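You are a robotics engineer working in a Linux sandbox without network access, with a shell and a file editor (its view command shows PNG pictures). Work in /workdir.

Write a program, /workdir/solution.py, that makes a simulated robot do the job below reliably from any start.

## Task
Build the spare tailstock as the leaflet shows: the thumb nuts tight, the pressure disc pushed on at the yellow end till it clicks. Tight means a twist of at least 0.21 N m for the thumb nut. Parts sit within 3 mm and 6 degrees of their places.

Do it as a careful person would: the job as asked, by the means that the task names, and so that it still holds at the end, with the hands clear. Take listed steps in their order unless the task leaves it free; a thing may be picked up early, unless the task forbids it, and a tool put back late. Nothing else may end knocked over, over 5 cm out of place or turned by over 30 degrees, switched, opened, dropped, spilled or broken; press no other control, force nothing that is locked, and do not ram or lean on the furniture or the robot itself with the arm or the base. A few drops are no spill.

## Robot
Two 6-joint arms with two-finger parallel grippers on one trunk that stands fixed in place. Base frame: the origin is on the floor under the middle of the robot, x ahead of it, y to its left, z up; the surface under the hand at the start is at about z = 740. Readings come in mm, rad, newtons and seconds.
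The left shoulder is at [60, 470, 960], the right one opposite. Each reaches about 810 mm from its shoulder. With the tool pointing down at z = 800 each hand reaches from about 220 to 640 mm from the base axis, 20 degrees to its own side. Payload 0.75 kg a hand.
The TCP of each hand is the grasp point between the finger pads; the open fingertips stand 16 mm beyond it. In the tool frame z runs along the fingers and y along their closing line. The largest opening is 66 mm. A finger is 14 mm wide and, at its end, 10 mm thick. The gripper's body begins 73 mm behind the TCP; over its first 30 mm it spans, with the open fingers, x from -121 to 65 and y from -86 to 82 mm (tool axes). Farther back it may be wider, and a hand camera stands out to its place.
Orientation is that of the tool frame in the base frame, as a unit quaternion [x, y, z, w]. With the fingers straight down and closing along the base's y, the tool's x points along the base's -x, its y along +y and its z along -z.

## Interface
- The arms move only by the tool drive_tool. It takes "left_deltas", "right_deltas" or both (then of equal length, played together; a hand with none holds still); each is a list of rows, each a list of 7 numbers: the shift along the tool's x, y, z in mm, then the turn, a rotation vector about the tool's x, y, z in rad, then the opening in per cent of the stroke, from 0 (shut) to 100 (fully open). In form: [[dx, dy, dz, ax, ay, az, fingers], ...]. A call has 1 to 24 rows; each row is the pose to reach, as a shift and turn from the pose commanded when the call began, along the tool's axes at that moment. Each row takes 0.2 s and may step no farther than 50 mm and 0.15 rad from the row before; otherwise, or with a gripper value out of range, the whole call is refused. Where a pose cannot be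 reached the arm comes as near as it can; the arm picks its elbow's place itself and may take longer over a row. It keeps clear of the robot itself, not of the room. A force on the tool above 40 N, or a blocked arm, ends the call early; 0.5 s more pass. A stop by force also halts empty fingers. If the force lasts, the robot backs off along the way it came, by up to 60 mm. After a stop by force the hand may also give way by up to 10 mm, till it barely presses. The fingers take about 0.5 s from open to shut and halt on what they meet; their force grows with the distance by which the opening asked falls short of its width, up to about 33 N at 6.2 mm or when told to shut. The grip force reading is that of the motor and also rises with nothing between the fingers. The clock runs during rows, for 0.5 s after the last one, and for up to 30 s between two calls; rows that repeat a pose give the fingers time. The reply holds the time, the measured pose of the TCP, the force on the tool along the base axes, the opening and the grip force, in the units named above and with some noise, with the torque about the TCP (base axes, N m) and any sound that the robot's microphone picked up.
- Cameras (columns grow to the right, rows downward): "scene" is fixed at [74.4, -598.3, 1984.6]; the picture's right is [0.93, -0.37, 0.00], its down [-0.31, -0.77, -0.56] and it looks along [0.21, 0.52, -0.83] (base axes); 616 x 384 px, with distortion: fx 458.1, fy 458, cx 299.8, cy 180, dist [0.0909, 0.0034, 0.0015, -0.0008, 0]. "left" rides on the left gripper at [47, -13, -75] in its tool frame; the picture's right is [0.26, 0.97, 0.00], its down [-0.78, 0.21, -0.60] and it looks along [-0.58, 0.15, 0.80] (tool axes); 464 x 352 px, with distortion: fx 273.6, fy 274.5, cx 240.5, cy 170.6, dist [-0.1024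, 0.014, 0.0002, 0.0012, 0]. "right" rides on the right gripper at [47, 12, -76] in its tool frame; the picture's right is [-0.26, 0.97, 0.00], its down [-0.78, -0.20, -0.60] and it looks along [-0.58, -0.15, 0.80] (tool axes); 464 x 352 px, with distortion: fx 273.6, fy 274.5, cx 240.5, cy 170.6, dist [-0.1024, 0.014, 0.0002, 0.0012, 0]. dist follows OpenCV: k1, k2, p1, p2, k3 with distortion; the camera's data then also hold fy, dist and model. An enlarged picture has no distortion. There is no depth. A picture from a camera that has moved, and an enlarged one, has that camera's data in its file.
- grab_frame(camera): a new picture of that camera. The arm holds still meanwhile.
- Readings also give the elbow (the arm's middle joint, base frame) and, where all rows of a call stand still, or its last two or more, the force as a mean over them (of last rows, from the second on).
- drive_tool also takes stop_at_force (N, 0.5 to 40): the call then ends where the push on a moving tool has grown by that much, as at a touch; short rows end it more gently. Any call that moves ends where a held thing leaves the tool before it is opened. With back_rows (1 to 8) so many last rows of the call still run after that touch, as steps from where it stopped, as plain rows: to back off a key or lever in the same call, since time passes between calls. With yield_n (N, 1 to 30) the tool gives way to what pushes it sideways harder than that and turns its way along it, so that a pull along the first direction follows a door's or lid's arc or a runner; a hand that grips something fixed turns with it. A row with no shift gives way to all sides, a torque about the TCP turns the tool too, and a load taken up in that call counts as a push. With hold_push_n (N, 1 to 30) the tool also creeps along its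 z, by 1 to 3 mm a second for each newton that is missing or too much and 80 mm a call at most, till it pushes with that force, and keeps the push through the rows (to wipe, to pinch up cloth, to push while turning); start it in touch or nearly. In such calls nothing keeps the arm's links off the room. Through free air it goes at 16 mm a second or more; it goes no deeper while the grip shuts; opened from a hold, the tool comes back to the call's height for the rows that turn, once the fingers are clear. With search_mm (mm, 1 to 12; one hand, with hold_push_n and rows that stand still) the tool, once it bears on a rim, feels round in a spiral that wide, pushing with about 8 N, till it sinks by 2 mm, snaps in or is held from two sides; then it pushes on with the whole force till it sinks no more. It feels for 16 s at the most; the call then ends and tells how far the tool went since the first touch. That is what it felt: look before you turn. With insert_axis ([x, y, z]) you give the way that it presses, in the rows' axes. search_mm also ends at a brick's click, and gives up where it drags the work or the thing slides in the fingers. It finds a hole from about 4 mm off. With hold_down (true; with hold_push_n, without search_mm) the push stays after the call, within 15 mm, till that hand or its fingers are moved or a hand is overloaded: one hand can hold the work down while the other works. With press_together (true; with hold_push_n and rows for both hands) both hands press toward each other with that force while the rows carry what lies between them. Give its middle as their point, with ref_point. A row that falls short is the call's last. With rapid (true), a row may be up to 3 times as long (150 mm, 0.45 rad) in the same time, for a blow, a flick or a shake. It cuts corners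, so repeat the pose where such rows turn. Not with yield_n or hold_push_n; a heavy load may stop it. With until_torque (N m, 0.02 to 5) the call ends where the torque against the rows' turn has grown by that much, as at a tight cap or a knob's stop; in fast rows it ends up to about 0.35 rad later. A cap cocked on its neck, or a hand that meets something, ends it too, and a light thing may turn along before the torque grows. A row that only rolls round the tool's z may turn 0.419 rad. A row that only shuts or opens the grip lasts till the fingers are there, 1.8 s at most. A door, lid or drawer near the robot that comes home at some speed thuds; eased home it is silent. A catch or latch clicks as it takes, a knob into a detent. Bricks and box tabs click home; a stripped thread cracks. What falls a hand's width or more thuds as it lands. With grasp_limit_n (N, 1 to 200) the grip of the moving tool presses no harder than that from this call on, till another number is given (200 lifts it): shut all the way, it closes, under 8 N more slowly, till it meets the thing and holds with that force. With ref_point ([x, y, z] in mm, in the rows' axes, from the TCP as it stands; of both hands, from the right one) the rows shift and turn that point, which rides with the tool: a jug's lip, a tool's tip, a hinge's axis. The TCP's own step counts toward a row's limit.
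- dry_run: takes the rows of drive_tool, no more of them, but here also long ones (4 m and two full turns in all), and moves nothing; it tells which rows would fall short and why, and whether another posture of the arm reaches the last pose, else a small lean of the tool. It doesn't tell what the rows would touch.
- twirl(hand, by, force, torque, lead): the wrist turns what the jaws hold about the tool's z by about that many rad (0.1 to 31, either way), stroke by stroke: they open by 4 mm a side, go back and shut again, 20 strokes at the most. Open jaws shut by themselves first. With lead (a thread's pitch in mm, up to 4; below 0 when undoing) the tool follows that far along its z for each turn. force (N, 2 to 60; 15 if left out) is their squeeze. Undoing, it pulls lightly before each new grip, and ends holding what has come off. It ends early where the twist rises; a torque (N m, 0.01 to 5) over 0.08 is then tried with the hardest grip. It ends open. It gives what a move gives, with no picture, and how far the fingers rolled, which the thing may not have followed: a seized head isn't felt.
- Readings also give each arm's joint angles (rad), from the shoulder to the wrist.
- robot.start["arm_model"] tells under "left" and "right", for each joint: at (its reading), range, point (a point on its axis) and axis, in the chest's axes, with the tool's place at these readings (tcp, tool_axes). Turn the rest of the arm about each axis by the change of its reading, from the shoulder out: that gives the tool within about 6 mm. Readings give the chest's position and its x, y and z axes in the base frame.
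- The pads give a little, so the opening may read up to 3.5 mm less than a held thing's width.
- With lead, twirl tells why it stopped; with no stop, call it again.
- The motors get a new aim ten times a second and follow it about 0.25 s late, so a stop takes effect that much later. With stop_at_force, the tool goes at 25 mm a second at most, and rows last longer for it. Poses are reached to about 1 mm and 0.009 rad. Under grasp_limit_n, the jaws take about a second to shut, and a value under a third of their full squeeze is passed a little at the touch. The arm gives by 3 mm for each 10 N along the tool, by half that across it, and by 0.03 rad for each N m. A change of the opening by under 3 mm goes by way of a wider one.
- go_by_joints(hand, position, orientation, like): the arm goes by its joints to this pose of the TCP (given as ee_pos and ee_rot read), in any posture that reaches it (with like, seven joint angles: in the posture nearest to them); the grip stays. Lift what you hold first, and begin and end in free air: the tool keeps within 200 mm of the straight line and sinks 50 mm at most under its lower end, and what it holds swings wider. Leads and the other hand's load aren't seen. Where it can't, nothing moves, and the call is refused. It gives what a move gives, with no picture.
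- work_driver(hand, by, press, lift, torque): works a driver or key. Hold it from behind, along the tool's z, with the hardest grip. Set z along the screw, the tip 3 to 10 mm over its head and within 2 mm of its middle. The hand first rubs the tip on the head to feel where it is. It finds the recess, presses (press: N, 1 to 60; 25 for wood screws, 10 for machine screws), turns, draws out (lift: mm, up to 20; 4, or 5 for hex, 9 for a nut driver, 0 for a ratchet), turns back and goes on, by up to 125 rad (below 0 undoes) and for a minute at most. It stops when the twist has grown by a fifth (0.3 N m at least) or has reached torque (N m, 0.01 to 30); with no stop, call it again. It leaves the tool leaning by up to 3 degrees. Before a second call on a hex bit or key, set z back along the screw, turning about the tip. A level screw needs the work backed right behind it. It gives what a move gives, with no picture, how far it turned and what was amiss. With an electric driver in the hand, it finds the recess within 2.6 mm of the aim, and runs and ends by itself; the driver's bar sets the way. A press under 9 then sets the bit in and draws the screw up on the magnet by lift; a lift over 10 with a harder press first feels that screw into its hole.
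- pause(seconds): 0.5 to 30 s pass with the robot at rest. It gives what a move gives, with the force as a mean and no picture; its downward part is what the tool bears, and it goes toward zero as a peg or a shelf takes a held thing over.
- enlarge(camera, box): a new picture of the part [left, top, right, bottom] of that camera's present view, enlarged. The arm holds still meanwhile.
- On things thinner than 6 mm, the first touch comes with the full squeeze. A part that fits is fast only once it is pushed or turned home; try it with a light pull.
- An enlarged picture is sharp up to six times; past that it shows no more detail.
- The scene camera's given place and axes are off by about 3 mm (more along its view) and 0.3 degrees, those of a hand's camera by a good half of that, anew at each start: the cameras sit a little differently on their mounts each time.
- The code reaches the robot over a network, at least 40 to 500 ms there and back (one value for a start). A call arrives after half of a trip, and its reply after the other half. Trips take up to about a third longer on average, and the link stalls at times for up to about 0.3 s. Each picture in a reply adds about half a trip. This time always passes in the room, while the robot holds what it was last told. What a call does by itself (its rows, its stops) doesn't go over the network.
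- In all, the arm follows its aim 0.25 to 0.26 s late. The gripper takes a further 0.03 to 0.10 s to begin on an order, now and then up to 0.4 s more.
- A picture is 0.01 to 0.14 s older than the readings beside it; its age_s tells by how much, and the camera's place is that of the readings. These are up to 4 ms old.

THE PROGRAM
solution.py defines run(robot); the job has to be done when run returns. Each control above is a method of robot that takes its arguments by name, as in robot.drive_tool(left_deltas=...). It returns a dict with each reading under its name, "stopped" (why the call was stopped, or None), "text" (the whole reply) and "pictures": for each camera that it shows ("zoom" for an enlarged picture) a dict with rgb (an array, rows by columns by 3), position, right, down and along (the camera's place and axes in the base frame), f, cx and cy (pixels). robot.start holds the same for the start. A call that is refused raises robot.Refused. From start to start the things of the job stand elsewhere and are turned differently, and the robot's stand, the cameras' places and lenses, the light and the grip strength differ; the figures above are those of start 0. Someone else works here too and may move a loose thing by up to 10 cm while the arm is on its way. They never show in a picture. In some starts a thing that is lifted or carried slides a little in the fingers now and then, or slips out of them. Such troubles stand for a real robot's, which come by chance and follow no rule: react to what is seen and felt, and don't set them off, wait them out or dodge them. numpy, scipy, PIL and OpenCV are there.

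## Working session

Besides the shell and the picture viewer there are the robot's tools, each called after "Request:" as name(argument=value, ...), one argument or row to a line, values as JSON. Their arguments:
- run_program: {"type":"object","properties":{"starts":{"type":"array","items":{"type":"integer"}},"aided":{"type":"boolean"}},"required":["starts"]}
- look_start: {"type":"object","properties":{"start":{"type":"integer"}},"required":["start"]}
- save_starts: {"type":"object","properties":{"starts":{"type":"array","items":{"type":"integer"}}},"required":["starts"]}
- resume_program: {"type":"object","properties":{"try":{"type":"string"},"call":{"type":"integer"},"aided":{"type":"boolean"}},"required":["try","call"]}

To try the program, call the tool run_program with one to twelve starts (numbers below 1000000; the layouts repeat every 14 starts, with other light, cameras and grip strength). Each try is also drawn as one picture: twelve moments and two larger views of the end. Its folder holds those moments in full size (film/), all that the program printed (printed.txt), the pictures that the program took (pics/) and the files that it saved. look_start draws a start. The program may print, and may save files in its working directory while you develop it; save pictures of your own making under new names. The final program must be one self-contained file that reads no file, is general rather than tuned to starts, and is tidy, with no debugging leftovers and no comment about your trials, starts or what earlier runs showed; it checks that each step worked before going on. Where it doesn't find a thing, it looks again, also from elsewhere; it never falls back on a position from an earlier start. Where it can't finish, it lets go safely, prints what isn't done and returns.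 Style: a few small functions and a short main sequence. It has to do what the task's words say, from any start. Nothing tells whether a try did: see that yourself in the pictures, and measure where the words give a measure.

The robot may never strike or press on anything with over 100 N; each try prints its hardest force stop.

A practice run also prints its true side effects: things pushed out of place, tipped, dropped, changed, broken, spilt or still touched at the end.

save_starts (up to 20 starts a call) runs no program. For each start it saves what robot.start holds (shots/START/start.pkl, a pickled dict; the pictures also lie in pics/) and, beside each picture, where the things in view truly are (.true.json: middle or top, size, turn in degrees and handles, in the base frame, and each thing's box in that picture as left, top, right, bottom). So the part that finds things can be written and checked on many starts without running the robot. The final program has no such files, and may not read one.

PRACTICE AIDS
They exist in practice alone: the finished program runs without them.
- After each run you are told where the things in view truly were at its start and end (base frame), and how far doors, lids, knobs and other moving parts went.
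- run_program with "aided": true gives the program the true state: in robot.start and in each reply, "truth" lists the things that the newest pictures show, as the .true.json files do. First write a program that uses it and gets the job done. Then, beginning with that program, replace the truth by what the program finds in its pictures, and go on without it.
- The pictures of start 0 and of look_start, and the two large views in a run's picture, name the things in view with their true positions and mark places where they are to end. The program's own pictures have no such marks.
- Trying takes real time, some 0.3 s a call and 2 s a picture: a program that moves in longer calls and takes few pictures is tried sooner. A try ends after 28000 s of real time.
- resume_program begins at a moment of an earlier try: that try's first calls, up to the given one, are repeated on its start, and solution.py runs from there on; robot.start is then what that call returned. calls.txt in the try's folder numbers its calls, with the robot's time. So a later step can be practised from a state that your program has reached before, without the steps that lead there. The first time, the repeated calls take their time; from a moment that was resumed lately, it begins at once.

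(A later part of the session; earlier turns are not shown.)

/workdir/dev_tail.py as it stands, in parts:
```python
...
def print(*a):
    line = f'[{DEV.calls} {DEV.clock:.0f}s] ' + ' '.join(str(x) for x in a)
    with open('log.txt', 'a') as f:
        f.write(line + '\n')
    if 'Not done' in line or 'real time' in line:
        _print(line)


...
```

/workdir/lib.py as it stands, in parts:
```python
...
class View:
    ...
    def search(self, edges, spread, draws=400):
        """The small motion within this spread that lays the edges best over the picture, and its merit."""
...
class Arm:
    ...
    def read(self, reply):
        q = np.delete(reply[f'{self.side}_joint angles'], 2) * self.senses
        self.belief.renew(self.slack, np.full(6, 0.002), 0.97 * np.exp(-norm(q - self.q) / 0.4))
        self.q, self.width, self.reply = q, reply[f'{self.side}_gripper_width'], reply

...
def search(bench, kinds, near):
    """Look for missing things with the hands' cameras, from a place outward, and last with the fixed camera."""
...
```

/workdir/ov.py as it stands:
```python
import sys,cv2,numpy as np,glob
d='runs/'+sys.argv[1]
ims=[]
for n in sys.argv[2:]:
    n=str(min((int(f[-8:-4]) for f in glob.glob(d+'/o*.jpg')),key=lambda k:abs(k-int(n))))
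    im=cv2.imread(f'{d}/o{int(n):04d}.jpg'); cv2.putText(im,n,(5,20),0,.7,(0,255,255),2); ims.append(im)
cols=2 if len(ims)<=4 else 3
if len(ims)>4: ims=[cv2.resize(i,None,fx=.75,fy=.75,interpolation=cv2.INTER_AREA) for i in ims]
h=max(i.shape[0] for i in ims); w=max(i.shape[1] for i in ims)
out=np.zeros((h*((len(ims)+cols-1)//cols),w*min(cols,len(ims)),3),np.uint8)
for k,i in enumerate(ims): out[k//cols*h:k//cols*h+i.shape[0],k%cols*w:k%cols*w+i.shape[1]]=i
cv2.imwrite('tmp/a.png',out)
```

View /workdir/tmp/a.png

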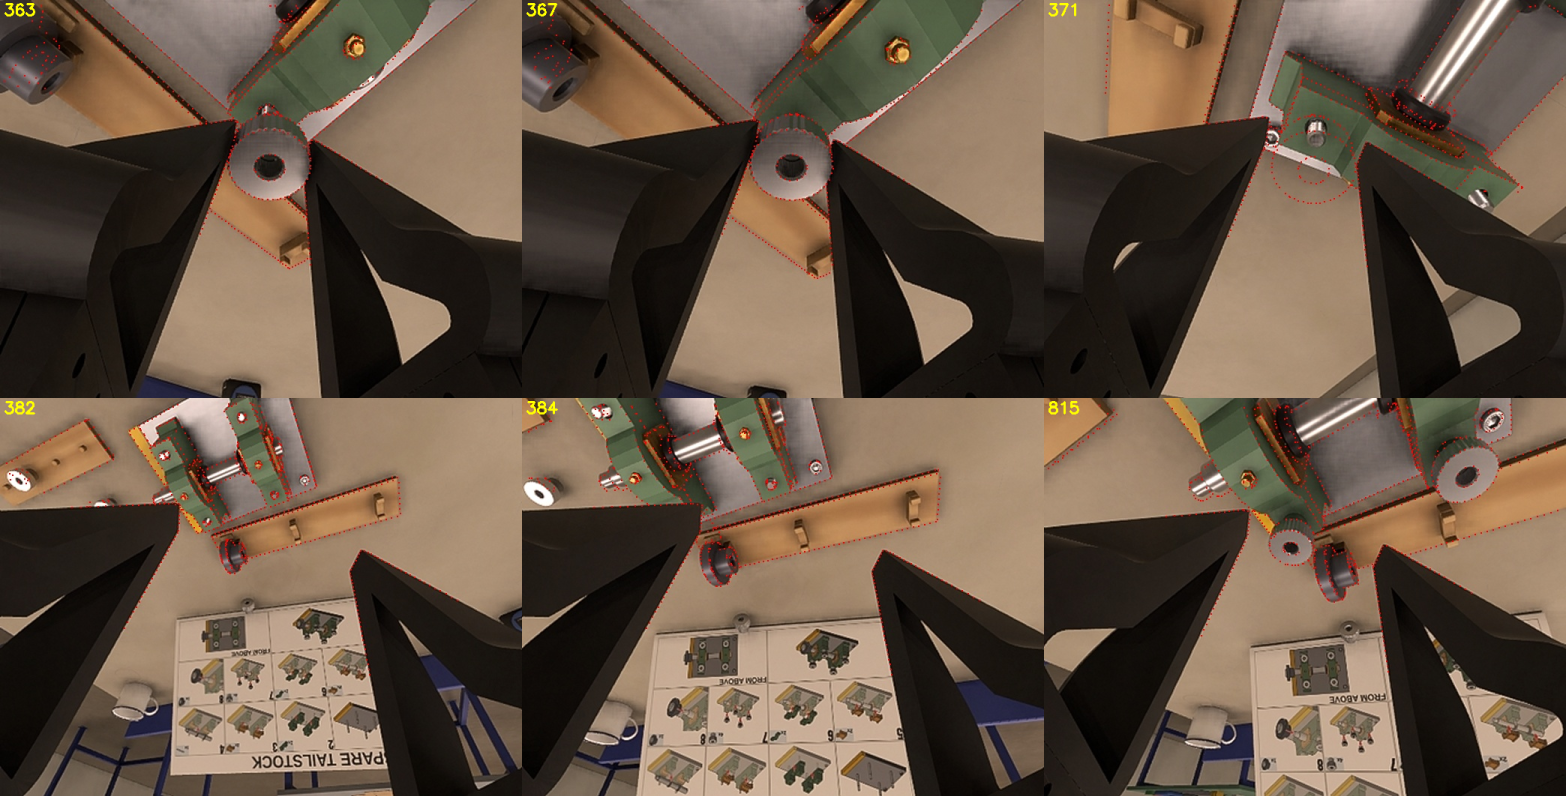

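```bash
cd /workdir && cat src/b_parts.py src/g_plan.py
```

```text
# ------------------------------------------------------------------ the things on the bench

TABLE = 740.0
GREEN, GOLD, WOOD, DARK, STEEL, BORE, SHINY, UNSURE, NOTHING = *range(8), -1
STUDS = [(x, y) for y in (50, -50) for x in (45, -45)]
PLATE_TOP, STUD_TOP, AXIS = 15.3, 81.7, 52.3


def painted(paint, *pieces):
    return [(points, paint) for points in pieces]


def plate_pieces():
    studs = [lathe([(3.9, 5), (3.9, STUD_TOP - 0.9), (3, STUD_TOP)], at, 12) for at in STUDS]
    bolts = [lathe([(6.3, 5), (6.3, 21)], (x, 86.7), 12) for x in (-62, 62)]
    return (painted(STEEL, box((-79.8, 79.8), (-87.6, 100), (0, PLATE_TOP))) + painted(SHINY, *studs, *bolts)
            + painted(GOLD, box((-79.8, 79.8), (-103.8, -87.6), (0, PLATE_TOP))))


def stud_holes(top):
    return painted(DARK, *both_sides(lathe([(4.9, top - 2), (4.9, top + 0.02)], (45, 0), 16)))


def block_pieces():
    foot = prism([(-70, 0), (70, 0), (70, 11.2), (60, 15.5), (-60, 15.5), (-70, 11.2)], (-14, 14))
    tower = prism([(18.3, 5), (60, 5), (60, 15.5), (58, 42), (20.1, 42), (18.3, 39.4)], (-14, 14))
    return painted(GREEN, foot, box((-19, 19), (-14, 14), (5, 19.7)), *both_sides(tower)) + stud_holes(42)


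def shell_pieces():
    bore = [(10.65 * np.cos(a), 20.8 - 10.65 * np.sin(a)) for a in np.linspace(0, np.pi, 9)]
    bed = [prism([p, q, (p[0], 3.7), (q[0], 3.7)], (-18.6, 18.6)) for p, q in zip(bore, bore[1:])]
    cheek = prism([(10.65, 0), (19.15, 0), (23, 3.85), (23, 20.8), (10.65, 20.8)], (14.7, 18.6))
    flange = [*both_sides(cheek), box((-11, 11), (14.7, 18.6), (0, 5))]
    wall = box((10.65, 17.15), (-15, 15), (3.7, 20.8))
    return painted(GOLD, *bed, *both_sides(wall), *flange, *[p * [1, -1, 1] for p in flange])


def cap_pieces():
    ear = box((18, 58), (-14, 14), (0, 13.7))
    crown = prism([(36 * np.sin(a), 36 * np.cos(a) - 6) for a in np.radians(range(-60, 61, 15))], (-14, 14))
    nipple = [lathe([(r, 25), (r, top)], sides=12) for r, top in ((3.45, 32.3), (2.3, 37.4))]
    return painted(GREEN, *both_sides(ear), crown) + painted(GOLD, *nipple) + stud_holes(13.7)


def nut_pieces():
    return (painted(STEEL, lathe([(8.4, 0), (8.4, 20)]), lathe([(13.6, 15), (13.6, 27)]))
            + painted(BORE, lathe([(5.1, -0.02), (5.1, 27.02)], sides=16)))


def spindle_pieces():
    collars = [lathe([(14, z - 4), (15, z - 3), (15, z + 3), (14, z + 4)]) for z in (-10.5, 41.5)]
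    shaft = [lathe([(5.5, -92), (7, -90), (7, -70)]), lathe([(10, -76), (10, 92)])]
    return painted(DARK, *collars) + painted(SHINY, *shaft)


def disc_pieces():
    rim = lathe([(27, -11.5), (28, -10.5), (28, -0.5), (27, 0.5)], sides=32)
    return (painted(DARK, rim, lathe([(17, -3), (17, 17.5)], sides=32))
            + painted(STEEL, lathe([(15, -9), (15, -13.5), (11.2, -17.5)]))
            + painted(BORE, lathe([(8.7, 15), (8.7, 17.52)], sides=16)))


def board_pieces():
    pegs = [lathe([(3, 2), (3, 17)], (0, y), 8) for y in (-75, -25, 25, 75)]
    return painted(WOOD, box((-25, 25), (-100, 100), (0, 9))) + painted(UNSURE, *pegs)


class Kind(Solid):
    """A sort of thing: its shape and colours, how it may lie, and how it may be held.

    A lie is (tilt, span of distinct headings, whether a thing may be set down so).
    A hold is (point between the pads, how far beyond the TCP that point is, closing direction, width, cost).
    """

    def __init__(self, name, pieces, count, colours, lies, holds=(), folds=2):
        super().__init__(pieces)
        self.name, self.count, self.colours, self.holds = name, count, colours, holds
        self.girth = int(np.sort(np.ptp(self.vertices, axis=0))[1] / 2)
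        self.symmetries = np.array([turned(Z, FULL * k / folds) for k in range(folds)])
        tilted = [pose(turn=tilt) @ pose(-self.centre) for tilt, _, _ in lies]
        self.lies = [(shifted(T, Z * (TABLE - self.bottom(T))), *lie[1:]) for T, lie in zip(tilted, lies)]


UPRIGHT, FLIPPED, ON_SIDE, ON_END = 0 * X, HALF * X, -HALF / 2 * X, HALF / 2 * Y
PLATE = Kind('plate', plate_pieces(), 1, [STEEL, GOLD], [(UPRIGHT, FULL, False)])
STAND = Kind('spindle rest', painted(WOOD, box((-30, 30), (-150, 150), (0, 9))), 1, [WOOD], [(UPRIGHT, HALF, False)])
BOARD = Kind('nut board', board_pieces(), 1, [WOOD], [(UPRIGHT, HALF, False)])
BLOCK = Kind('block', block_pieces(), 2, [GREEN],
             [(UPRIGHT, HALF, True), (ON_SIDE, FULL, True), (FLIPPED, HALF, False)],
             [((0, 0, 13), 8, Y, 28, 0), ((38.7, 0, 29), 8, X, 40.5, 3)])
CAP = Kind('cap', cap_pieces(), 2, [GREEN], [(UPRIGHT, HALF, True), (ON_SIDE, FULL, False)], [((0, 0, 25.5), 9, Y, 28, 0)])
SHELL = Kind('shell', shell_pieces(), 4, [GOLD],
             [(UPRIGHT, HALF, True), (FLIPPED, HALF, True), (ON_SIDE, FULL, True), (ON_END, FULL, True)],
             [((0, 0, 10.5), 9, Y, 37.2, 0), ((0, 0, 7), 9, X, 34.3, 0), ((0, 0, 12), 9, X, 34.3, 0.2),
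              *[((12, 0, z), 10, Y, 37.2, 3) for z in (7, 13.8)], *[((0, 13, z), 10, X, 46, 4) for z in (7, 13.8)]])
DISC = Kind('disc', disc_pieces(), 1, [STEEL], [(ON_SIDE, FULL, True), (UPRIGHT, 0, False), (FLIPPED, 0, True)],
            [((0, 0, -5.5), 10, X, 56, 0)], 36)
SPINDLE = Kind('spindle', spindle_pieces(), 1, [STEEL], [(ON_SIDE, FULL, True)], [((0, 0, 8), 8, X, 20, 0)], 36)
NUT = Kind('nut', nut_pieces(), 4, [STEEL],
           [(UPRIGHT, 0, True), (FLIPPED, 0, False), (ON_SIDE, FULL, True), (0.79 * ON_SIDE, FULL, False)],
           [((0, 0, 23.5), 8, X, 27.2, 0), ((0, 0, 20), 10, X, 27.2, 0.3), ((0, 0, 4), 10, X, 16.8, 0.5)], 24)
MASS = {BLOCK: 0.3, CAP: 0.15, SHELL: 0.1, DISC: 0.18, SPINDLE: 0.48, NUT: 0.07}
ON_STAND = {SPINDLE: (0, 44, 33), DISC: (0, -117, 37)}
FIXTURES = [PLATE, STAND, BOARD]
KINDS = [*FIXTURES, BLOCK, CAP, SHELL, DISC, SPINDLE, NUT]

STROKE = 66.1


@lru_cache
def hand(width, padded=False):
    """The hand in the tool's frame, open by this much; padded, with room to spare round the fingertips."""
    finger = np.vstack([box((-1.3, 8.4), (0, 2.4), [15.6]), box((-15.8, 16.6), (3.9, 20), [-25])])
    if padded:
        finger = np.vstack([finger, box((-7, 8.4), (0, 10), [15.6])])
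    knuckle = np.vstack([box((-16.5, 17.5), (3, 21), [-24]), box((-26, 31), (4, 28), (-43, -57)),
                         box((-21, 22), (5, 28), [-72])])
    palm = [box((-22, 22), (-84, 84), (-102, -72)), box((-40, 24), (-25, 25), (-205, -100)),
            box((20, 66), (-27, 27), (-92, -66)),
            prism([(-40, -135), (-90, -135), (-127, -110), (-113, -86), (-40, -100)], (-24, 24))]
    solid = Solid(painted(DARK, *both_sides(finger + Y * width / 2, 1))
                  + painted(UNSURE, *both_sides(knuckle + Y * width / 2, 1), *palm))
    solid.sharp[:] = False
    return solid


UPPER_ARM = Solid(painted(UNSURE, box((-45, 45), (-50, 50), (-100, 240)), box((-45, 105), (-60, 60), (230, 345))))
FOREARM = Solid(painted(UNSURE, box((-45, 320), (-45, 45), (-35, 35))))
DECK_EDGE = box((180, 155), range(-600, 601, 8), (836, 810))


class Seat:
    """A place in the tailstock: its pose on the plate, the way a part comes from, how far out along that way the
    part meets something, how far it slides on by itself, and the seats whose parts it has to suit."""

    def __init__(self, name, kind, place, tilt=UPRIGHT, way=Z, entries=(), home=2.5, on=()):
        self.name, self.kind, self.pose, self.way = name, kind, pose(place, tilt), way
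        self.entries, self.home, self.on, self.thing = entries, home, on, None


BLOCKS = [Seat('a block', BLOCK, (0, y, PLATE_TOP), entries=[66.4]) for y in (-50, 50)]
LOWER = [Seat('a lower shell', SHELL, (0, y, AXIS - 20.8), entries=[25.8], on=[below])
         for y, below in zip((-50, 50), BLOCKS)]
SHAFT = Seat('the spindle', SPINDLE, (0, -15.5, AXIS), ON_SIDE, entries=[15], on=LOWER)
UPPER_SHELLS = [Seat('an upper shell', SHELL, (0, y, AXIS + 20.8), FLIPPED, entries=[15, 5], on=[below])
                for y, below in zip((-50, 50), BLOCKS)]
CAPS = [Seat('a cap', CAP, (0, y, 58.3), entries=[23.4, 14.8], on=[below]) for y, below in zip((-50, 50), UPPER_SHELLS)]
NUTS = [Seat('a thumb nut', NUT, (x, y, 72), entries=[9.7], home=8.8) for x, y in STUDS]
END = Seat('the pressure disc', DISC, (0, -108.5, AXIS), ON_SIDE, -Y, entries=[16], home=9.5, on=[SHAFT])
SEATS = [*BLOCKS, *LOWER, SHAFT, *UPPER_SHELLS, *CAPS, *NUTS, END]


# ------------------------------------------------------------------ choosing grips

NEVER, RELAY, BRINK = 1e3, 2.0, 75


@lru_cache
def grips(kind):
    """The ways to hold a kind: the tool's poses in its frame, with widths and costs."""
    found = []
    for (point, depth, closing, width, cost), pitch in product(kind.holds, np.arange(0, FULL, HALF / 36)):
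        T = pose(point) @ turned(Z, HALF / 2 * closing[0]) @ turned(Y, pitch) @ pose(-depth * Z)
        if hand(width + 3, True).clearance(apply(inv(T), kind.cloud)).min() > 0.5:
            found.append(SimpleNamespace(pose=T, pad=depth * Z, width=width, cost=cost))
    return found


def askew(arm, tools, grip):
    """Tool poses, rolled a little about the pads where they are out of reach, and by how much.

    A part that is gripped so turns with the pads as they close.
    """
    outward = np.sum(unit(tools[:, :3, 3] - arm.shoulder) * tools[:, :3, 1], 1)
    excess = np.maximum(solve(arm.shoulder, tools)[1] - FULL_REACH + 12, 0)
    rolls = np.clip(-excess * outward / (WRIST * outward ** 2 + 5), -0.22, 0.22)
    turns = np.tile(np.eye(4), (len(rolls), 1, 1))
    turns[:, :3, :3] = Rotation.from_rotvec(rolls[:, None] * X).as_matrix()
    return tools @ (pose(grip.pad) @ turns @ pose(-grip.pad)), abs(rolls)


def strain(arm, tools, width=STROKE, mass=0):
    """How awkward each of these tool poses is for the arm, going by its joints, the bench and the leaflet."""
    costs, fair = np.full(tools.shape[:-2], NEVER), tools[..., 2, 2] < -0.35
    tools = tools[fair]
    q, reach = solve(arm.shoulder, tools)
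    beyond = np.c_[LIMITS[0] - q + arm.error, q - arm.error - LIMITS[1], abs(q[:, 3]) - 1.9].max(1)
    x, height = (tools[:, row, :3] @ hand(width, True).corners.T + tools[:, row, 3:] for row in (0, 2))
    height -= TABLE
    behind = (x - 0.35 * height).max(1) - np.maximum(590, tools[:, 0, 3] + 20)
    cost = 3 * (1 + tools[:, 2, 2]) + (np.maximum(reach - 550, 0) / 45) ** 2 + np.maximum(behind, 0) / 20
    cost += 2 * np.maximum(beyond + 0.2, 0) + 0.1 * np.maximum(20 - height[:, hand(width, True).corners[:, 2] < -30].min(1), 0)
    cost += (np.maximum(burden(q, mass) - EASY_BURDEN + 30, 0) / 45) ** 2
    costs[fair] = np.where((reach > FULL_REACH - 2) | (beyond > 0) | (height.min(1) < 1.5), NEVER, cost)
    return costs


def gap(cloud, tool, width):
    """The least distance from the hand at this pose to other things, less a margin round the palm."""
    near = apply(inv(tool), cloud)
    spans = np.where(near[:, 2:] < -48, [145, 105, 220], [45, 45 + width / 2, 48])
    near = np.vstack([near[(abs(near) < spans).all(1)], 99 * Z])
    return (hand(width, True).clearance(near) - 8 * ramp(near[:, 2], -25, -65)).min()


def backed(tool, distance):
    """A tool pose, drawn back between upward and along the fingers, so that they pass a part between them."""
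    return tool @ pose(distance * unit(unit(tool[2, :3] * [1, 0, 1]) - Z))


def relay_poses(cloud, kind, front):
    """Poses in which a part can be set down for a while, at roomy places that suit both arms."""
    free = np.ones((800, 1400), np.uint8)
    free[tuple((cloud[:, :2] + [0, 700]).clip(0, [799, 1399]).astype(int).T)] = 0
    room = cv2.distanceTransform(cv2.erode(free, np.ones((9, 9))), cv2.DIST_L2, 3)
    room[:front + 15] = 0
    spots = box(np.arange(260, 561, 10), np.arange(-330, 331, 10), [0])
    for lie, span, steady in kind.lies:
        for heading in np.arange(0, span + 0.01, HALF / 6) if steady else []:
            footprint = apply(turned(Z, heading) @ lie, kind.cloud[::len(kind.cloud) // 80]) + 700 * Y
            least = room[tuple(np.int32(spots[:, None] + footprint)[..., :2].T)].min(0)
            merit = np.minimum(least, 36) - (abs(spots[:, 1]) + spots[:, 0]) / 8 - NEVER * (least < 8)
            merit += np.minimum(spots[:, 0] - front, BRINK) / 3
            for _ in range(5 if span else 8):
                if merit.max() > -NEVER / 2:
                    yield pose(spots[merit.argmax()], Z * heading) @ lie
                    merit[norm(spots - spots[merit.argmax()]) < 80] = -NEVER


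def cheapest_route(costs, crowding):
    """The cheapest legs from station 0 to station 1; costs go by station, holder and symmetry.

    The crowding, which is slow to work out, is added only to the entries that are about to be used.
    """
    checked = costs >= NEVER

    def choose(ends):
        while True:
            holder = costs[ends].min(2).sum(0).argmin()
            entries = [(end, holder, costs[end, holder].argmin()) for end in ends]
            if all(checked[entry] for entry in entries):
                return holder
            for entry in entries:
                costs[entry] += 0 if checked[entry] else crowding(*entry)
                checked[entry] = True

    while True:
        best, before = costs.min(2), checked.sum()
        total, ahead = dijkstra([(row + best).min(1) + RELAY for row in best], indices=1, return_predecessors=True)
        legs, here = [], 0
        while here != 1:
            legs.append((here, ahead[here], choose([here, ahead[here]])))
            here = ahead[here]
        if total[0] > NEVER or checked.sum() == before:
            return total[0], legs


def plan(bench, thing, seat, relays, odd_grips):
    """The first leg of the easiest way to bring a part to its seat, directly or by setting it down in between."""
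    kind, cloud = thing.kind, bench.cloud(but=thing)
    spare = relay_poses(cloud, kind, bench.front) if relays else []
    stations = np.array([thing.pose, bench.plate.pose @ seat.pose, *spare])
    poses, tree = stations[:, None] @ kind.symmetries, KDTree(cloud)
    holders = [(arm, grip) for arm, grip in product(bench.arms, grips(kind)) if odd_grips or grip.cost < 3]
    entry = pose(seat.way * (seat.entries[0] + 5)) @ poses[1]

    def effort(arm, grip, tools):
        return strain(arm, tools, grip.width + 10, MASS[kind]) + grip.cost / 2

    costs = np.stack([effort(arm, grip, poses @ grip.pose) for arm, grip in holders], 1)
    costs[2:] += np.maximum(bench.front + BRINK - stations[2:, 0, 3], 0)[:, None, None] / 30
    picks = [askew(arm, poses[0] @ grip.pose, grip) for arm, grip in holders]
    for h, ((arm, grip), (tools, rolls)) in enumerate(zip(holders, picks)):
        costs[0, h] = effort(arm, grip, tools) + 13 * rolls
        costs[0, h] += 0.6 if arm.parked else 0.15 * norm((tools - arm.pose)[:, :3, :3], (1, 2))
        costs[0, h] += sum(3 * (norm((tools - T)[:, :3] / [1, 1, 1, 50], (1, 2)) < 0.8) for T in bench.mishaps)
        costs[1, h] = np.maximum(costs[1, h], effort(arm, grip, entry @ grip.pose))
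        costs[1, h] += (np.maximum(solve(arm.shoulder, entry @ grip.pose)[1] - 570, 0) / 15) ** 2
        if kind is NUT:
            costs[1, h] += 120 * (1 + (entry @ grip.pose)[:, 2, 2]) + 0.1 * abs(arm.joints(entry @ grip.pose)[:, 5] + 2)

    def crowding(station, holder, symmetry):
        grip = holders[holder][1]
        tool = poses[station, symmetry] @ grip.pose if station else picks[holder][0][symmetry]
        width = min(grip.width + (6 if station else 10), STROKE)
        near = cloud[tree.query_ball_point(apply(tool, -95 * Z), 150)]
        room = min(gap(near, backed(tool, out), width) for out in (0, 20, 40, 60))
        return NEVER if room < -2 else (max(8 - room, 0) / 6) ** 3

    total, legs = cheapest_route(costs, crowding)
    _, stop, holder = legs[0]
    start, end = costs[0, holder].argmin(), costs[stop, holder].argmin()
    return SimpleNamespace(cost=total, thing=thing, arm=holders[holder][0], grip=holders[holder][1], legs=len(legs),
                           pick=inv(thing.pose) @ picks[holder][0][start], start=kind.symmetries[start],
                           end=kind.symmetries[end] @ inv(kind.symmetries[start]),
                           origin=thing.pose, relay=stations[stop] if stop != 1 else None)


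def best_move(bench, seat):
    """The easiest next move toward filling a seat; detours and odd grips are thought of only where they may pay."""
    for relays, odd_grips, good in ((False, False, 2 * RELAY + 1.7), (True, False, 14), (True, True, np.inf)):
        moves = [plan(bench, thing, seat, relays, odd_grips) for thing in bench.lying(seat.kind)]
        move = min(moves, key=lambda move: move.cost)
        if move.cost < good:
            return move


def heave(bench, arm):
    """A path of the joints that spares the shoulder: the elbow lifts the load and the wrist swings it inward."""
    cloud, kind, local = bench.cloud(but=arm.held), arm.held.kind, inv(arm.pose) @ arm.held.pose
    waist, lean, bend, roll, _, spin = arm.q
    ends = RANDOM.uniform([waist - 0.3, lean, KINK + 0.18, -0.8, 1, roll + spin - 0.9],
                          [waist + 0.3, lean, max(bend - 0.2, KINK + 0.2), 0.8, 2.1, roll + spin + 0.9], (3000, 6))
    costs = np.maximum(burden(ends, arm.mass), EASY_BURDEN) / 15 + norm(ends - arm.q)
    shares = np.linspace(0, 1, 21)[1:, None] ** [2, 1, 0.8, 2, 2, 2]

    def roomy(q):
        tool = link_frames(arm.shoulder, q + arm.error)[-1]
        near = apply(inv(tool @ local), cloud[norm(cloud - tool[:3, 3]) < kind.radius + 50])
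        return (min(kind.bottom(tool @ local) - TABLE, kind.clearance(np.vstack([near, 999 * Z])).min()) > 10
                and gap(cloud, tool, round(arm.width)) > 6)

    paths = [arm.q + (end - arm.q) * shares for end in ends.clip(*LIMITS)[costs.argsort()[:900]]]
    return next((path for path in paths if all(map(roomy, path[:3:-2]))), paths[0][:6])
```

```bash
cd /workdir && cat > t30.py <<'E'
import glob,re,numpy as np,sys
rows=[]
for f in sorted(glob.glob('runs/02[4-9]_*/log.txt')+glob.glob('runs/03*_*/log.txt')):
    L=open(f).read().split('\n'); seat=-1; sw=0
    for i,l in enumerate(L):
        m=re.search(r'===== (\d+)',l)
        if m: seat=int(m[1]); sw=0
        if 'sweep' in l: sw+=1
        if 9<=seat<=12 and 'mounted' in l:
            e=np.array(re.search(r'\[([-\d. ]+)\] tool',l)[1].split(),float)
            zs=[]
            for k in L[i+1:]:
                m=re.search(r'roll .* nut z ([-\d.]+) tool \[([-\d. ]+)\] w ([\d.]+)',k)
                if m: zs.append((float(m[1]),m[2],float(m[3])))
                if 'SEATED' in k or 'mounted' in k or 'inspect' in k: break
            rows.append((np.hypot(*e[:2]),f[5:-8],seat,'True' in l,e[:3],sw,[z[0] for z in zs[:4]],zs[0][1] if zs else '', 'True' in k)); sw=0
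rows.sort(key=lambda r:-r[0])
print(len(rows))
for r in rows[:22]: print('%.1f'%r[0],*r[1:])
print('z',np.percentile([r[4][2] for r in rows],[0,5,25,50,75,95,100]))
print('sweeps',np.bincount([r[5] for r in rows]))
E
python3 t30.py
```

```text
83
14.5 026_start10 11 False [10.33 10.12 28.26] 6 []  False
12.5 026_start10 11 False [ 8.15  9.48 28.02] 6 []  False
8.8 026_start10 11 False [ 6.03  6.45 28.94] 6 []  False
6.6 026_start10 11 False [ 5.17  4.05 27.79] 6 []  False
6.4 026_start10 11 False [ 4.77  4.32 27.48] 6 []  False
6.2 026_start10 11 False [ 4.79  3.92 28.11] 6 []  False
6.0 026_start10 11 False [ 5.22  3.02 26.48] 6 []  False
2.7 029_start1 9 True [ 2.2  -1.51  8.74] 0 [8.7, 8.7]  1.07 -1.03 -2.21 False
1.1 029_start1 10 True [0.76 0.78 7.26] 0 [7.3, 6.6, 5.7, 4.9]  0.31 -0.68 -1.43 True
1.0 026_start10 11 True [0.93 0.39 6.52] 0 [6.5, 6.5, 5.7, 4.4] -0.09 -0.2  -1.06 False
0.9 029_start9 10 True [ 0.86 -0.39  8.66] 0 [8.7, 7.9, 6.6, 5.5]  0.17 -0.18 -0.78 True
0.9 029_start9 11 True [0.83 0.43 7.7 ] 0 [7.7, 7.0, 5.5, 4.5] -1.35 -0.04 -0.2  True
0.9 026_start10 10 True [0.64 0.66 8.72] 0 [8.7, 8.0, 7.2, 6.3] -0.89  0.95 -1.09 True
0.9 024_start2 12 True [0.68 0.55 8.43] 0 [8.4, 7.8, 7.2, 5.8] -0.58 -0.32 -2.73 True
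0.8 029_start3 11 True [0.84 0.07 7.07] 0 [7.1, 7.1, 5.9, 5.1] -0.79  0.04 -0.88 True
0.8 024_start0 9 True [0.67 0.38 7.36] 1 [7.4, 6.9, 6.0, 4.8] -0.03 -0.24 -1.38 True
0.8 026_start3 9 True [0.62 0.43 7.26] 0 [7.3, 6.9, 5.9, 4.7] -0.19 -0.24 -1.95 True
0.8 026_start3 11 True [0.5  0.56 7.95] 0 [7.9, 6.7, 5.9, 4.7]  0.06 -0.28 -0.54 True
0.7 026_start5 10 True [0.51 0.54 7.41] 0 [7.4, 6.7, 5.8, 4.7] -0.4  -0.8   0.57 True
0.7 029_start3 9 True [0.65 0.25 7.22] 0 [7.2, 6.9, 5.9, 5.1] -0.35 -0.32 -1.44 True
0.7 026_start98 9 True [0.56 0.41 7.4 ] 0 [7.4, 6.8, 6.3, 4.6] -0.97 -0.56 -2.55 True
0.7 026_start9 9 True [ 0.47 -0.5   8.49] 0 [8.5, 8.1, 7.0, 5.9] -1.24  1.18 -4.53 True
z [ 6.52   7.007  7.405  7.65   8.01  27.759 28.94 ]
sweeps [72  2  1  0  0  0  8]
```

```bash
cd /workdir && grep -h "SLIPPED\|thud" runs/0[12]*/log.txt | cut -c1-150; grep -l SLIPPED runs/*/log.txt; python3 ov.py 029_start13 703 705 711 717 729 769
```

```text
[58 169s] TEXT drive_tool ['heard: thud']
[153 303s] SLIPPED shell from [ 511. -185.  790.] at [ 491. -131.  906.] w 0.3 rows 11
[106 288s] SLIPPED shell from [346. 137. 759.] at [347. 137. 791.] w 0.0 rows 6
[499 1308s] SLIPPED nut from [341. 151. 801.] at [367. 109. 920.] w 0.0 rows 14
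[535 1418s] SLIPPED nut from [338. 150. 771.] at [339. 149. 803.] w 0.0 rows 6
[550 1242s] SLIPPED nut from [311.   1. 773.] at [310.   1. 805.] w 0.0 rows 6
[472 1313s] TEXT drive_tool ['heard: thud, thud']
[472 1313s] SLIPPED nut from [ 319. -244.  807.] at [ 342. -218.  889.] w 0.0 rows 35
runs/026_start1/log.txt
runs/026_start9/log.txt
runs/029_start1/log.txt
runs/029_start9/log.txt
```

View /workdir/tmp/a.png

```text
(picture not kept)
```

```bash
cd /workdir && cat src/c_sight.py; cat devlib.py
```

```text
# ------------------------------------------------------------------ what is known, and how well

class Belief:
    """The errors of all joint readings, camera mounts and poses of things, kept by one Kalman filter."""

    def __init__(self, slots=30):
        self.mean, self.cov = np.zeros(6 * slots), np.zeros((6 * slots, 6 * slots))
        self.free = [slice(6 * i, 6 * i + 6) for i in range(slots)]

    def renew(self, slot, spread, keep=0.0):
        """Forget the six errors in this slot, all but the given share."""
        self.mean[slot] *= keep
        self.cov[slot] *= keep
        self.cov[:, slot] *= keep
        self.cov[slot, slot] += np.diag(np.square(spread)) * (1 - keep ** 2)


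def loose(shift, turn):
    return np.repeat([shift, turn], 3)


def flat(shift, turn, height=0.1):
    return np.array([shift, shift, height, 0.001, 0.001, turn])


class Body:
    """A thing or a camera that stands in the room or rides on a parent, at a pose that is not known exactly."""

    def __init__(self, belief, kind=None):
        self.belief, self.kind, self.slot = belief, kind, belief.free.pop()
        self.local = self.parent = self.seat = None

    def put(self, local, spread, parent=None):
        self.local, self.parent = local, parent
        self.pivot = apply(local, self.kind.centre) if self.kind else local[:3, 3]
        self.belief.renew(self.slot, spread)
        return self

    def loosen(self, spread):
        """Allow for a small unseen move."""
        self.belief.cov[self.slot, self.slot] += np.diag(np.square(spread))

    @property
    def base(self):
        return self.parent.pose if self.parent else np.eye(4)

    @property
    def pose(self):
        error = self.belief.mean[self.slot]
        return self.base @ pose(self.pivot + error[:3], error[3:]) @ shifted(self.local, -self.pivot)

    @property
    def centre(self):
        return apply(self.pose, self.kind.centre)

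    def motion(self, about):
        """How each error of the belief shifts and turns this body at the given point."""
        out = self.parent.motion(about) if self.parent else np.zeros((6, len(self.belief.mean)))
        base = self.base
        axes = base[:3, :3]
        out[:3, self.slot] = np.c_[axes, np.cross(axes.T, about - apply(base, self.pivot)).T]
        out[3:, self.slot] = np.c_[0 * axes, axes]
        return out


# ------------------------------------------------------------------ pictures

TRUST = np.array([1, 1, 0.7, 1, 1, 1, 0.3, 0, 1])
TINTED = np.eye(9, 4)


def frame_of(picture):
    u, _, v = np.linalg.svd(np.c_[picture['right'], picture['down'], picture['along']])
    T = pose(picture['position'])
    T[:3, :3] = u @ v
    return T


def lens_of(picture):
    return np.array([[picture['f'], 0, picture['cx'] - 0.5],
                     [0, picture.get('fy', picture['f']), picture['cy'] - 0.5], [0, 0, 1]])


def project(lens, points):
    pixels = points @ lens.T
    return pixels[..., :2] / np.maximum(pixels[..., 2:], 1e-3)


def on_level(frame, lens, pixels, height):
    """Where the rays of these pixels meet a level plane."""
    rays = np.c_[pixels, np.ones(len(pixels))] @ (frame[:3, :3] @ np.linalg.inv(lens)).T
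    return frame[:3, 3] + rays * (height - frame[2, 3]) / np.minimum(rays[:, 2:], -1e-3)


def hues(colours):
    return np.log(colours[..., ::2].clip(1) / colours[..., 1:2].clip(1))


def bench_colour(picture):
    """The commonest hue where this camera looks at the bench, at a standard brightness."""
    rgb = cv2.blur(np.float32(picture['rgb']), (5, 5))
    rows, columns = np.nonzero(rgb.mean(2) > 60)
    spots = on_level(frame_of(picture), lens_of(picture), np.c_[columns, rows], TABLE)
    colours = rgb[rows, columns][(abs(spots[:, :2] - [450, 0]) < [200, 600]).all(1)]
    alike = (norm(hues(colours) - hue) < 0.03 for hue in hues(colours[::len(colours) // 60 + 1]))
    colour = np.median(colours[max(alike, key=np.sum)], 0)
    return colour * 140 / colour[1]


def exposure(rgb, colour):
    """How much brighter than the given colour the bench is in this picture."""
    rgb = cv2.blur(np.float32(rgb), (5, 5))[::4, ::4]
    bench = rgb[(norm(hues(rgb) - hues(colour)) < 0.035) & (rgb[..., 1] > 0.5 * colour[1])]
    return np.percentile(bench[:, 1], 65) / colour[1] if len(bench) > 200 else 1


def ramp(values, low, high):
    return np.clip((values - low) / (high - low), 0, 1)


class View:
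    """One picture, with what is needed to lay the outlines of solids over it."""

    def __init__(self, picture, camera, aim=np.eye(4)):
        self.camera, self.aim, self.lens = camera, aim, lens_of(picture)
        self.rgb = np.float32(picture['rgb'] / exposure(picture['rgb'], camera.colour))
        self.size = np.array(self.rgb.shape[1::-1])
        self.image = cv2.GaussianBlur(np.sqrt(self.rgb.clip(0) / 255), (0, 0), 0.6)
        shade = np.log((255 * self.image ** 2 + 10) / np.float32(camera.colour + 10))
        red, green, blue = cv2.split(shade)
        gold = (ramp(green - blue + 0.12 * ramp(green, 0.17, 0.27), 0.26, 0.38)
                * ramp(red - green + 0.2 * ramp(green, 0.15, 0.3), 0.02, 0.08))
        self.tints = cv2.merge([ramp(green - red, 0.07, 0.19) * ramp(green - blue, -0.35, -0.15), gold,
                                ramp(red - green, 0.06, 0.13) * (1 - gold), ramp(green, 0, -1.3)])
        self.cool, self.light, self.fields = (blue - red) * (1 - self.tints[..., GREEN]), green, []

    @property
    def frame(self):
        return self.camera.pose @ self.aim

    def pixels(self, points):
        return project(self.lens, apply(inv(self.frame), points))

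    def field(self, level):
        """Gradients of the tints and the run of all edges, blurred by 2 ** level pixels."""
        if not self.fields:
            across, down = (cv2.Sobel(self.image, -1, *order) / 8 for order in ((1, 0), (0, 1)))
            run = np.dstack([(across ** 2 - down ** 2).sum(2), 2 * (across * down).sum(2)])
            run *= 0.4 / (norm(run)[..., None] + 0.025 ** 2)
            slopes = [cv2.Sobel(self.tints, -1, *order) / 8 for order in ((1, 0), (0, 1))]
            self.fields = [cv2.GaussianBlur(np.dstack([*slopes, run]), (0, 0), 0.8)]
            self.fields.append(cv2.GaussianBlur(self.fields[0], (0, 0), 1.6) * 2)
        while len(self.fields) <= level:
            self.fields.append(cv2.GaussianBlur(self.fields[-1], (0, 0), 3)[::2, ::2] * 2)
        return self.fields[level], 2 ** max(level - 1, 0)

    def edges(self, solid, placed, others, about, step=4):
        """The visible edges of a placed solid: their pixels, normals, paints and flow under a small motion."""
        frame = self.frame
        T = inv(frame) @ placed
        eye = inv(T)[:3, 3]
        ends, share = solid.outline(eye, step * max(norm(eye - solid.centre), 80) / self.lens[0, 0])
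        a, b = apply(T, solid.vertices[ends[:, 0]]), apply(T, solid.vertices[ends[:, 1]])
        points = a + (b - a) * share
        pixel = project(self.lens, points)
        inside = (points[:, 2] > 10) & (pixel > 3).all(1) & (pixel < self.size - 4).all(1)
        points, pixel, side = points[inside], pixel[inside], unit(np.cross(points, b - a)[inside])
        rays = unit(np.vstack([points + 0.08 * side, points - 0.08 * side])) @ frame[:3, :3].T
        depth, normal, paint = first_hits(frame[:3, 3], rays, [(solid, placed), *others])
        depth, normal, paint = depth.reshape(2, -1) - norm(points), normal.reshape(2, -1, 3), paint.reshape(2, -1)
        differ = (abs(depth[0] - depth[1]) > 2) | (np.sum(normal[0] * normal[1], 1) < 0.88) | (paint[0] != paint[1])
        weight = TRUST[paint].min(0)
        shown = differ & (depth.max(0) > -0.6) & (abs(depth.min(0)) < 4) & (weight > 0)
        points, pixel = points[shown], pixel[shown]
        slope = (self.lens[:2] - pixel[:, :, None] * Z) / points[:, 2, None, None] @ frame[:3, :3].T
        lever = apply(frame, points) - about
        return SimpleNamespace(pixel=pixel, normal=unit(side[shown, :2]), paint=paint.T[shown], weight=weight[shown],
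                               flow=np.dstack([slope, np.cross(lever[:, None], slope)]),
                               scale=self.lens[0, 0] / points[:, 2])

    def peaks(self, edges, reach):
        """Along each edge's normal: where the picture has edges, and how well their colours suit."""
        steps = np.arange(-reach - 2, reach + 2.1, 0.5)
        spots = np.float32(edges.pixel[:, None] + steps[:, None] * edges.normal[:, None])
        along = np.float32(edges.normal[:, None, ::-1] * [1.2, -1.2])
        image = sum(cv2.remap(self.image, spots + k * along, None, cv2.INTER_CUBIC, None, cv2.BORDER_REPLICATE)
                    for k in (-1, 0, 1)) / 3
        slope = norm(image[:, 4:-2] - image[:, 2:-4])
        before, here, after = slope[:, :-2], slope[:, 1:-1], slope[:, 2:]
        peak = (here > before) & (here >= after)
        place = steps[4:-4] + peak * 0.25 * (after - before) / np.maximum(2 * here - after - before, 1e-6)
        tints = cv2.remap(self.tints, spots, None, cv2.INTER_LINEAR, None, cv2.BORDER_REPLICATE)
        ahead, behind = TINTED[edges.paint[:, 0]][:, None], TINTED[edges.paint[:, 1]][:, None]
        change = np.sum((tints[:, 8:] - tints[:, :-8]) * (ahead - behind), 2)
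        same = np.sum(np.minimum(tints[:, 8:], tints[:, :-8]) * ahead, 2)
        plain = 1 - np.minimum(tints[:, 8:], tints[:, :-8])[..., :3].max(2)
        suits = np.where((ahead != behind).any(2), ramp(change, 0, 0.3), np.where(ahead.any(2), ramp(same, 0, 0.5), plain))
        return place, peak * suits * here ** 2 / (here ** 2 + 0.03 ** 2)

    def search(self, edges, spread, draws=400):
        """The small motion within this spread that lays the edges best over the picture, and its merit."""
        some = slice(None, None, len(edges.pixel) // 120 + 1)
        pixel, normal, paint, weight = edges.pixel[some], edges.normal[some], edges.paint[some], edges.weight[some]
        change = TINTED[paint[:, 0]] - TINTED[paint[:, 1]]
        run = np.c_[normal[:, 0] ** 2 - normal[:, 1] ** 2, 2 * normal.prod(1)] * np.where(change.any(1), 0.3, 1)[:, None]
        wish = np.float32(np.c_[change * normal[:, :1], change * normal[:, 1:], run] * (weight / weight.sum())[:, None])
        root = np.linalg.cholesky(spread)
        flow = edges.flow[some].reshape(-1, 6) @ root
        _, sweep, turn = np.linalg.svd(flow / len(pixel) ** 0.5, full_matrices=False)
        root, flow = root @ turn.T, np.float32(flow @ turn.T)
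        top = int(np.clip(np.log2(sweep[0] / 3), 0, 3))
        tries = RANDOM.normal(size=(draws, 6)) * 1.2
        for level in (top, *range(top, -1, -1), 0):
            field, shrink = self.field(level)
            spots = np.int32((np.float32(tries) @ flow.T + np.float32(pixel.ravel())) / shrink + 0.5)
            index = spots[:, 1::2].clip(0, len(field) - 1) * field.shape[1] + spots[:, ::2].clip(0, field.shape[1] - 1)
            merit = 2.5 * field.reshape(-1, 10).take(index, 0).reshape(len(tries), -1) @ wish.ravel()
            order = np.argsort(np.sum(tries ** 2, 1) / 100 - merit)
            best = tries[order[:draws // 16]]
            stir = RANDOM.normal(size=(7 * len(best), 6)) * np.minimum(0.5, 0.6 * 2 ** level / (sweep + 1e-6))
            tries = np.vstack([best, np.repeat(best, 7, 0) + stir])
        return root @ best[0], merit[order[0]]


def first_hits(eye, rays, solids):
    depth, normal, paint = np.full(len(rays), 1e6), np.zeros((len(rays), 3)), np.full(len(rays), NOTHING)
    for solid, T in solids:
        near, facing, colour = solid.cast(apply(inv(T), eye), rays @ T[:3, :3])
        nearer = near < depth
        depth[nearer], normal[nearer], paint[nearer] = near[nearer], facing[nearer] @ T[:3, :3].T, colour[nearer]
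    return depth, normal, paint


def nearest_edges(place, strength, shift, blur):
    pull = strength * np.exp(-0.5 * ((place - shift[:, None]) / blur) ** 2)
    total = pull.sum(1)
    return (pull * place).sum(1) / (total + 1e-9), total / (total + 0.15)


def fit(view, body, others, enough=0.45, search=True):
    """Lay a body over the picture and, if enough of its edges agree, learn from it.

    Gives the share of the edges that agree, how many were in sight, and the pose found.
    """
    belief = body.belief
    before, about = belief.mean.copy(), body.centre
    link = body.motion(about) - view.camera.motion(about)
    ray = about - view.frame[:3, 3]
    bias = np.hypot(0.15, 0.6 * norm(ray) / view.lens[0, 0]) / body.kind.radius
    size_error = np.r_[ray * bias, 0, 0, 0]
    spread = link @ belief.cov @ link.T + np.diag(loose(0.12, bias) ** 2) + np.outer(size_error, size_error)
    gain = belief.cov @ link.T
    for blurs in [None] * search + [(2.5, 2, 1.5, 1.2), (1.2, 1, 0.8, 0.8)]:
        edges = view.edges(body.kind, body.pose, others, about)
        if edges.weight.sum() < 8:
            belief.mean = before
            return SimpleNamespace(share=0, seen=0, pose=body.pose)
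        moved, step = link @ (belief.mean - before), np.zeros(6)
        if blurs is None:
            if np.einsum('nij,jk,nik', edges.flow, spread, edges.flow) / len(edges.flow) > 2 ** 2:
                step = view.search(edges, spread, 800)[0]
        else:
            rows = np.einsum('ni,nij->nj', edges.normal, edges.flow)
            peaks = view.peaks(edges, int(3 * blurs[0] + 1))
            for blur in blurs:
                shift, agree = nearest_edges(*peaks, rows @ step, blur)
                weight = agree * edges.weight
                weight *= min(0.5, 30 / (weight.sum() + 1e-9)) / (0.4 ** 2 + (0.2 * edges.scale) ** 2)
                told = (rows.T * weight) @ rows
                step = np.linalg.solve(np.eye(6) + spread @ told, spread @ rows.T @ (weight * shift) - moved)
        belief.mean = before + gain @ np.linalg.solve(spread, moved + step)
    result = SimpleNamespace(share=np.average(agree, weights=edges.weight), seen=edges.weight.sum(), pose=body.pose)
    if result.share >= enough:
        belief.cov -= gain @ told @ np.linalg.solve(np.eye(6) + spread @ told, gain.T)
        belief.cov = (belief.cov + belief.cov.T) / 2
    else:
        belief.mean = before
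    return result
from lib import *
import pickle,glob,time,json
np.set_printoptions(precision=2,suppress=True,linewidth=170)
def draw(view,solids,scale=1,colour=(255,0,0),img=None):
    im=cv2.resize(np.uint8(view.rgb.clip(0,255)),None,fx=scale,fy=scale,interpolation=cv2.INTER_CUBIC) if img is None else img
    for i,(s,T) in enumerate(solids):
        try: e=view.edges(s,T,solids[:i]+solids[i+1:],T[:3,3],step=3)
        except Exception as ex: continue
        for p in e.pixel:
            u,v=((p+.5)*scale).astype(int)
            im[v:v+1+(scale>1.9),u:u+1+(scale>1.9)]=colour
    return im
def tile(ims,cols,name='tmp/a.png'):
    h=max(i.shape[0] for i in ims); w=max(i.shape[1] for i in ims)
    out=np.zeros((h*((len(ims)+cols-1)//cols),w*cols,3),np.uint8)
    for k,i in enumerate(ims): out[k//cols*h:k//cols*h+i.shape[0],k%cols*w:k%cols*w+i.shape[1]]=i
    cv2.imwrite(name,out[...,::-1])
def load(path):
    import solution
    return solution.load_state(open(path,'rb').read(),None)
def pic(path):
    d=json.load(open(path[:-4]+'.json')); d['rgb']=cv2.imread(path)[...,::-1].copy(); return d
```

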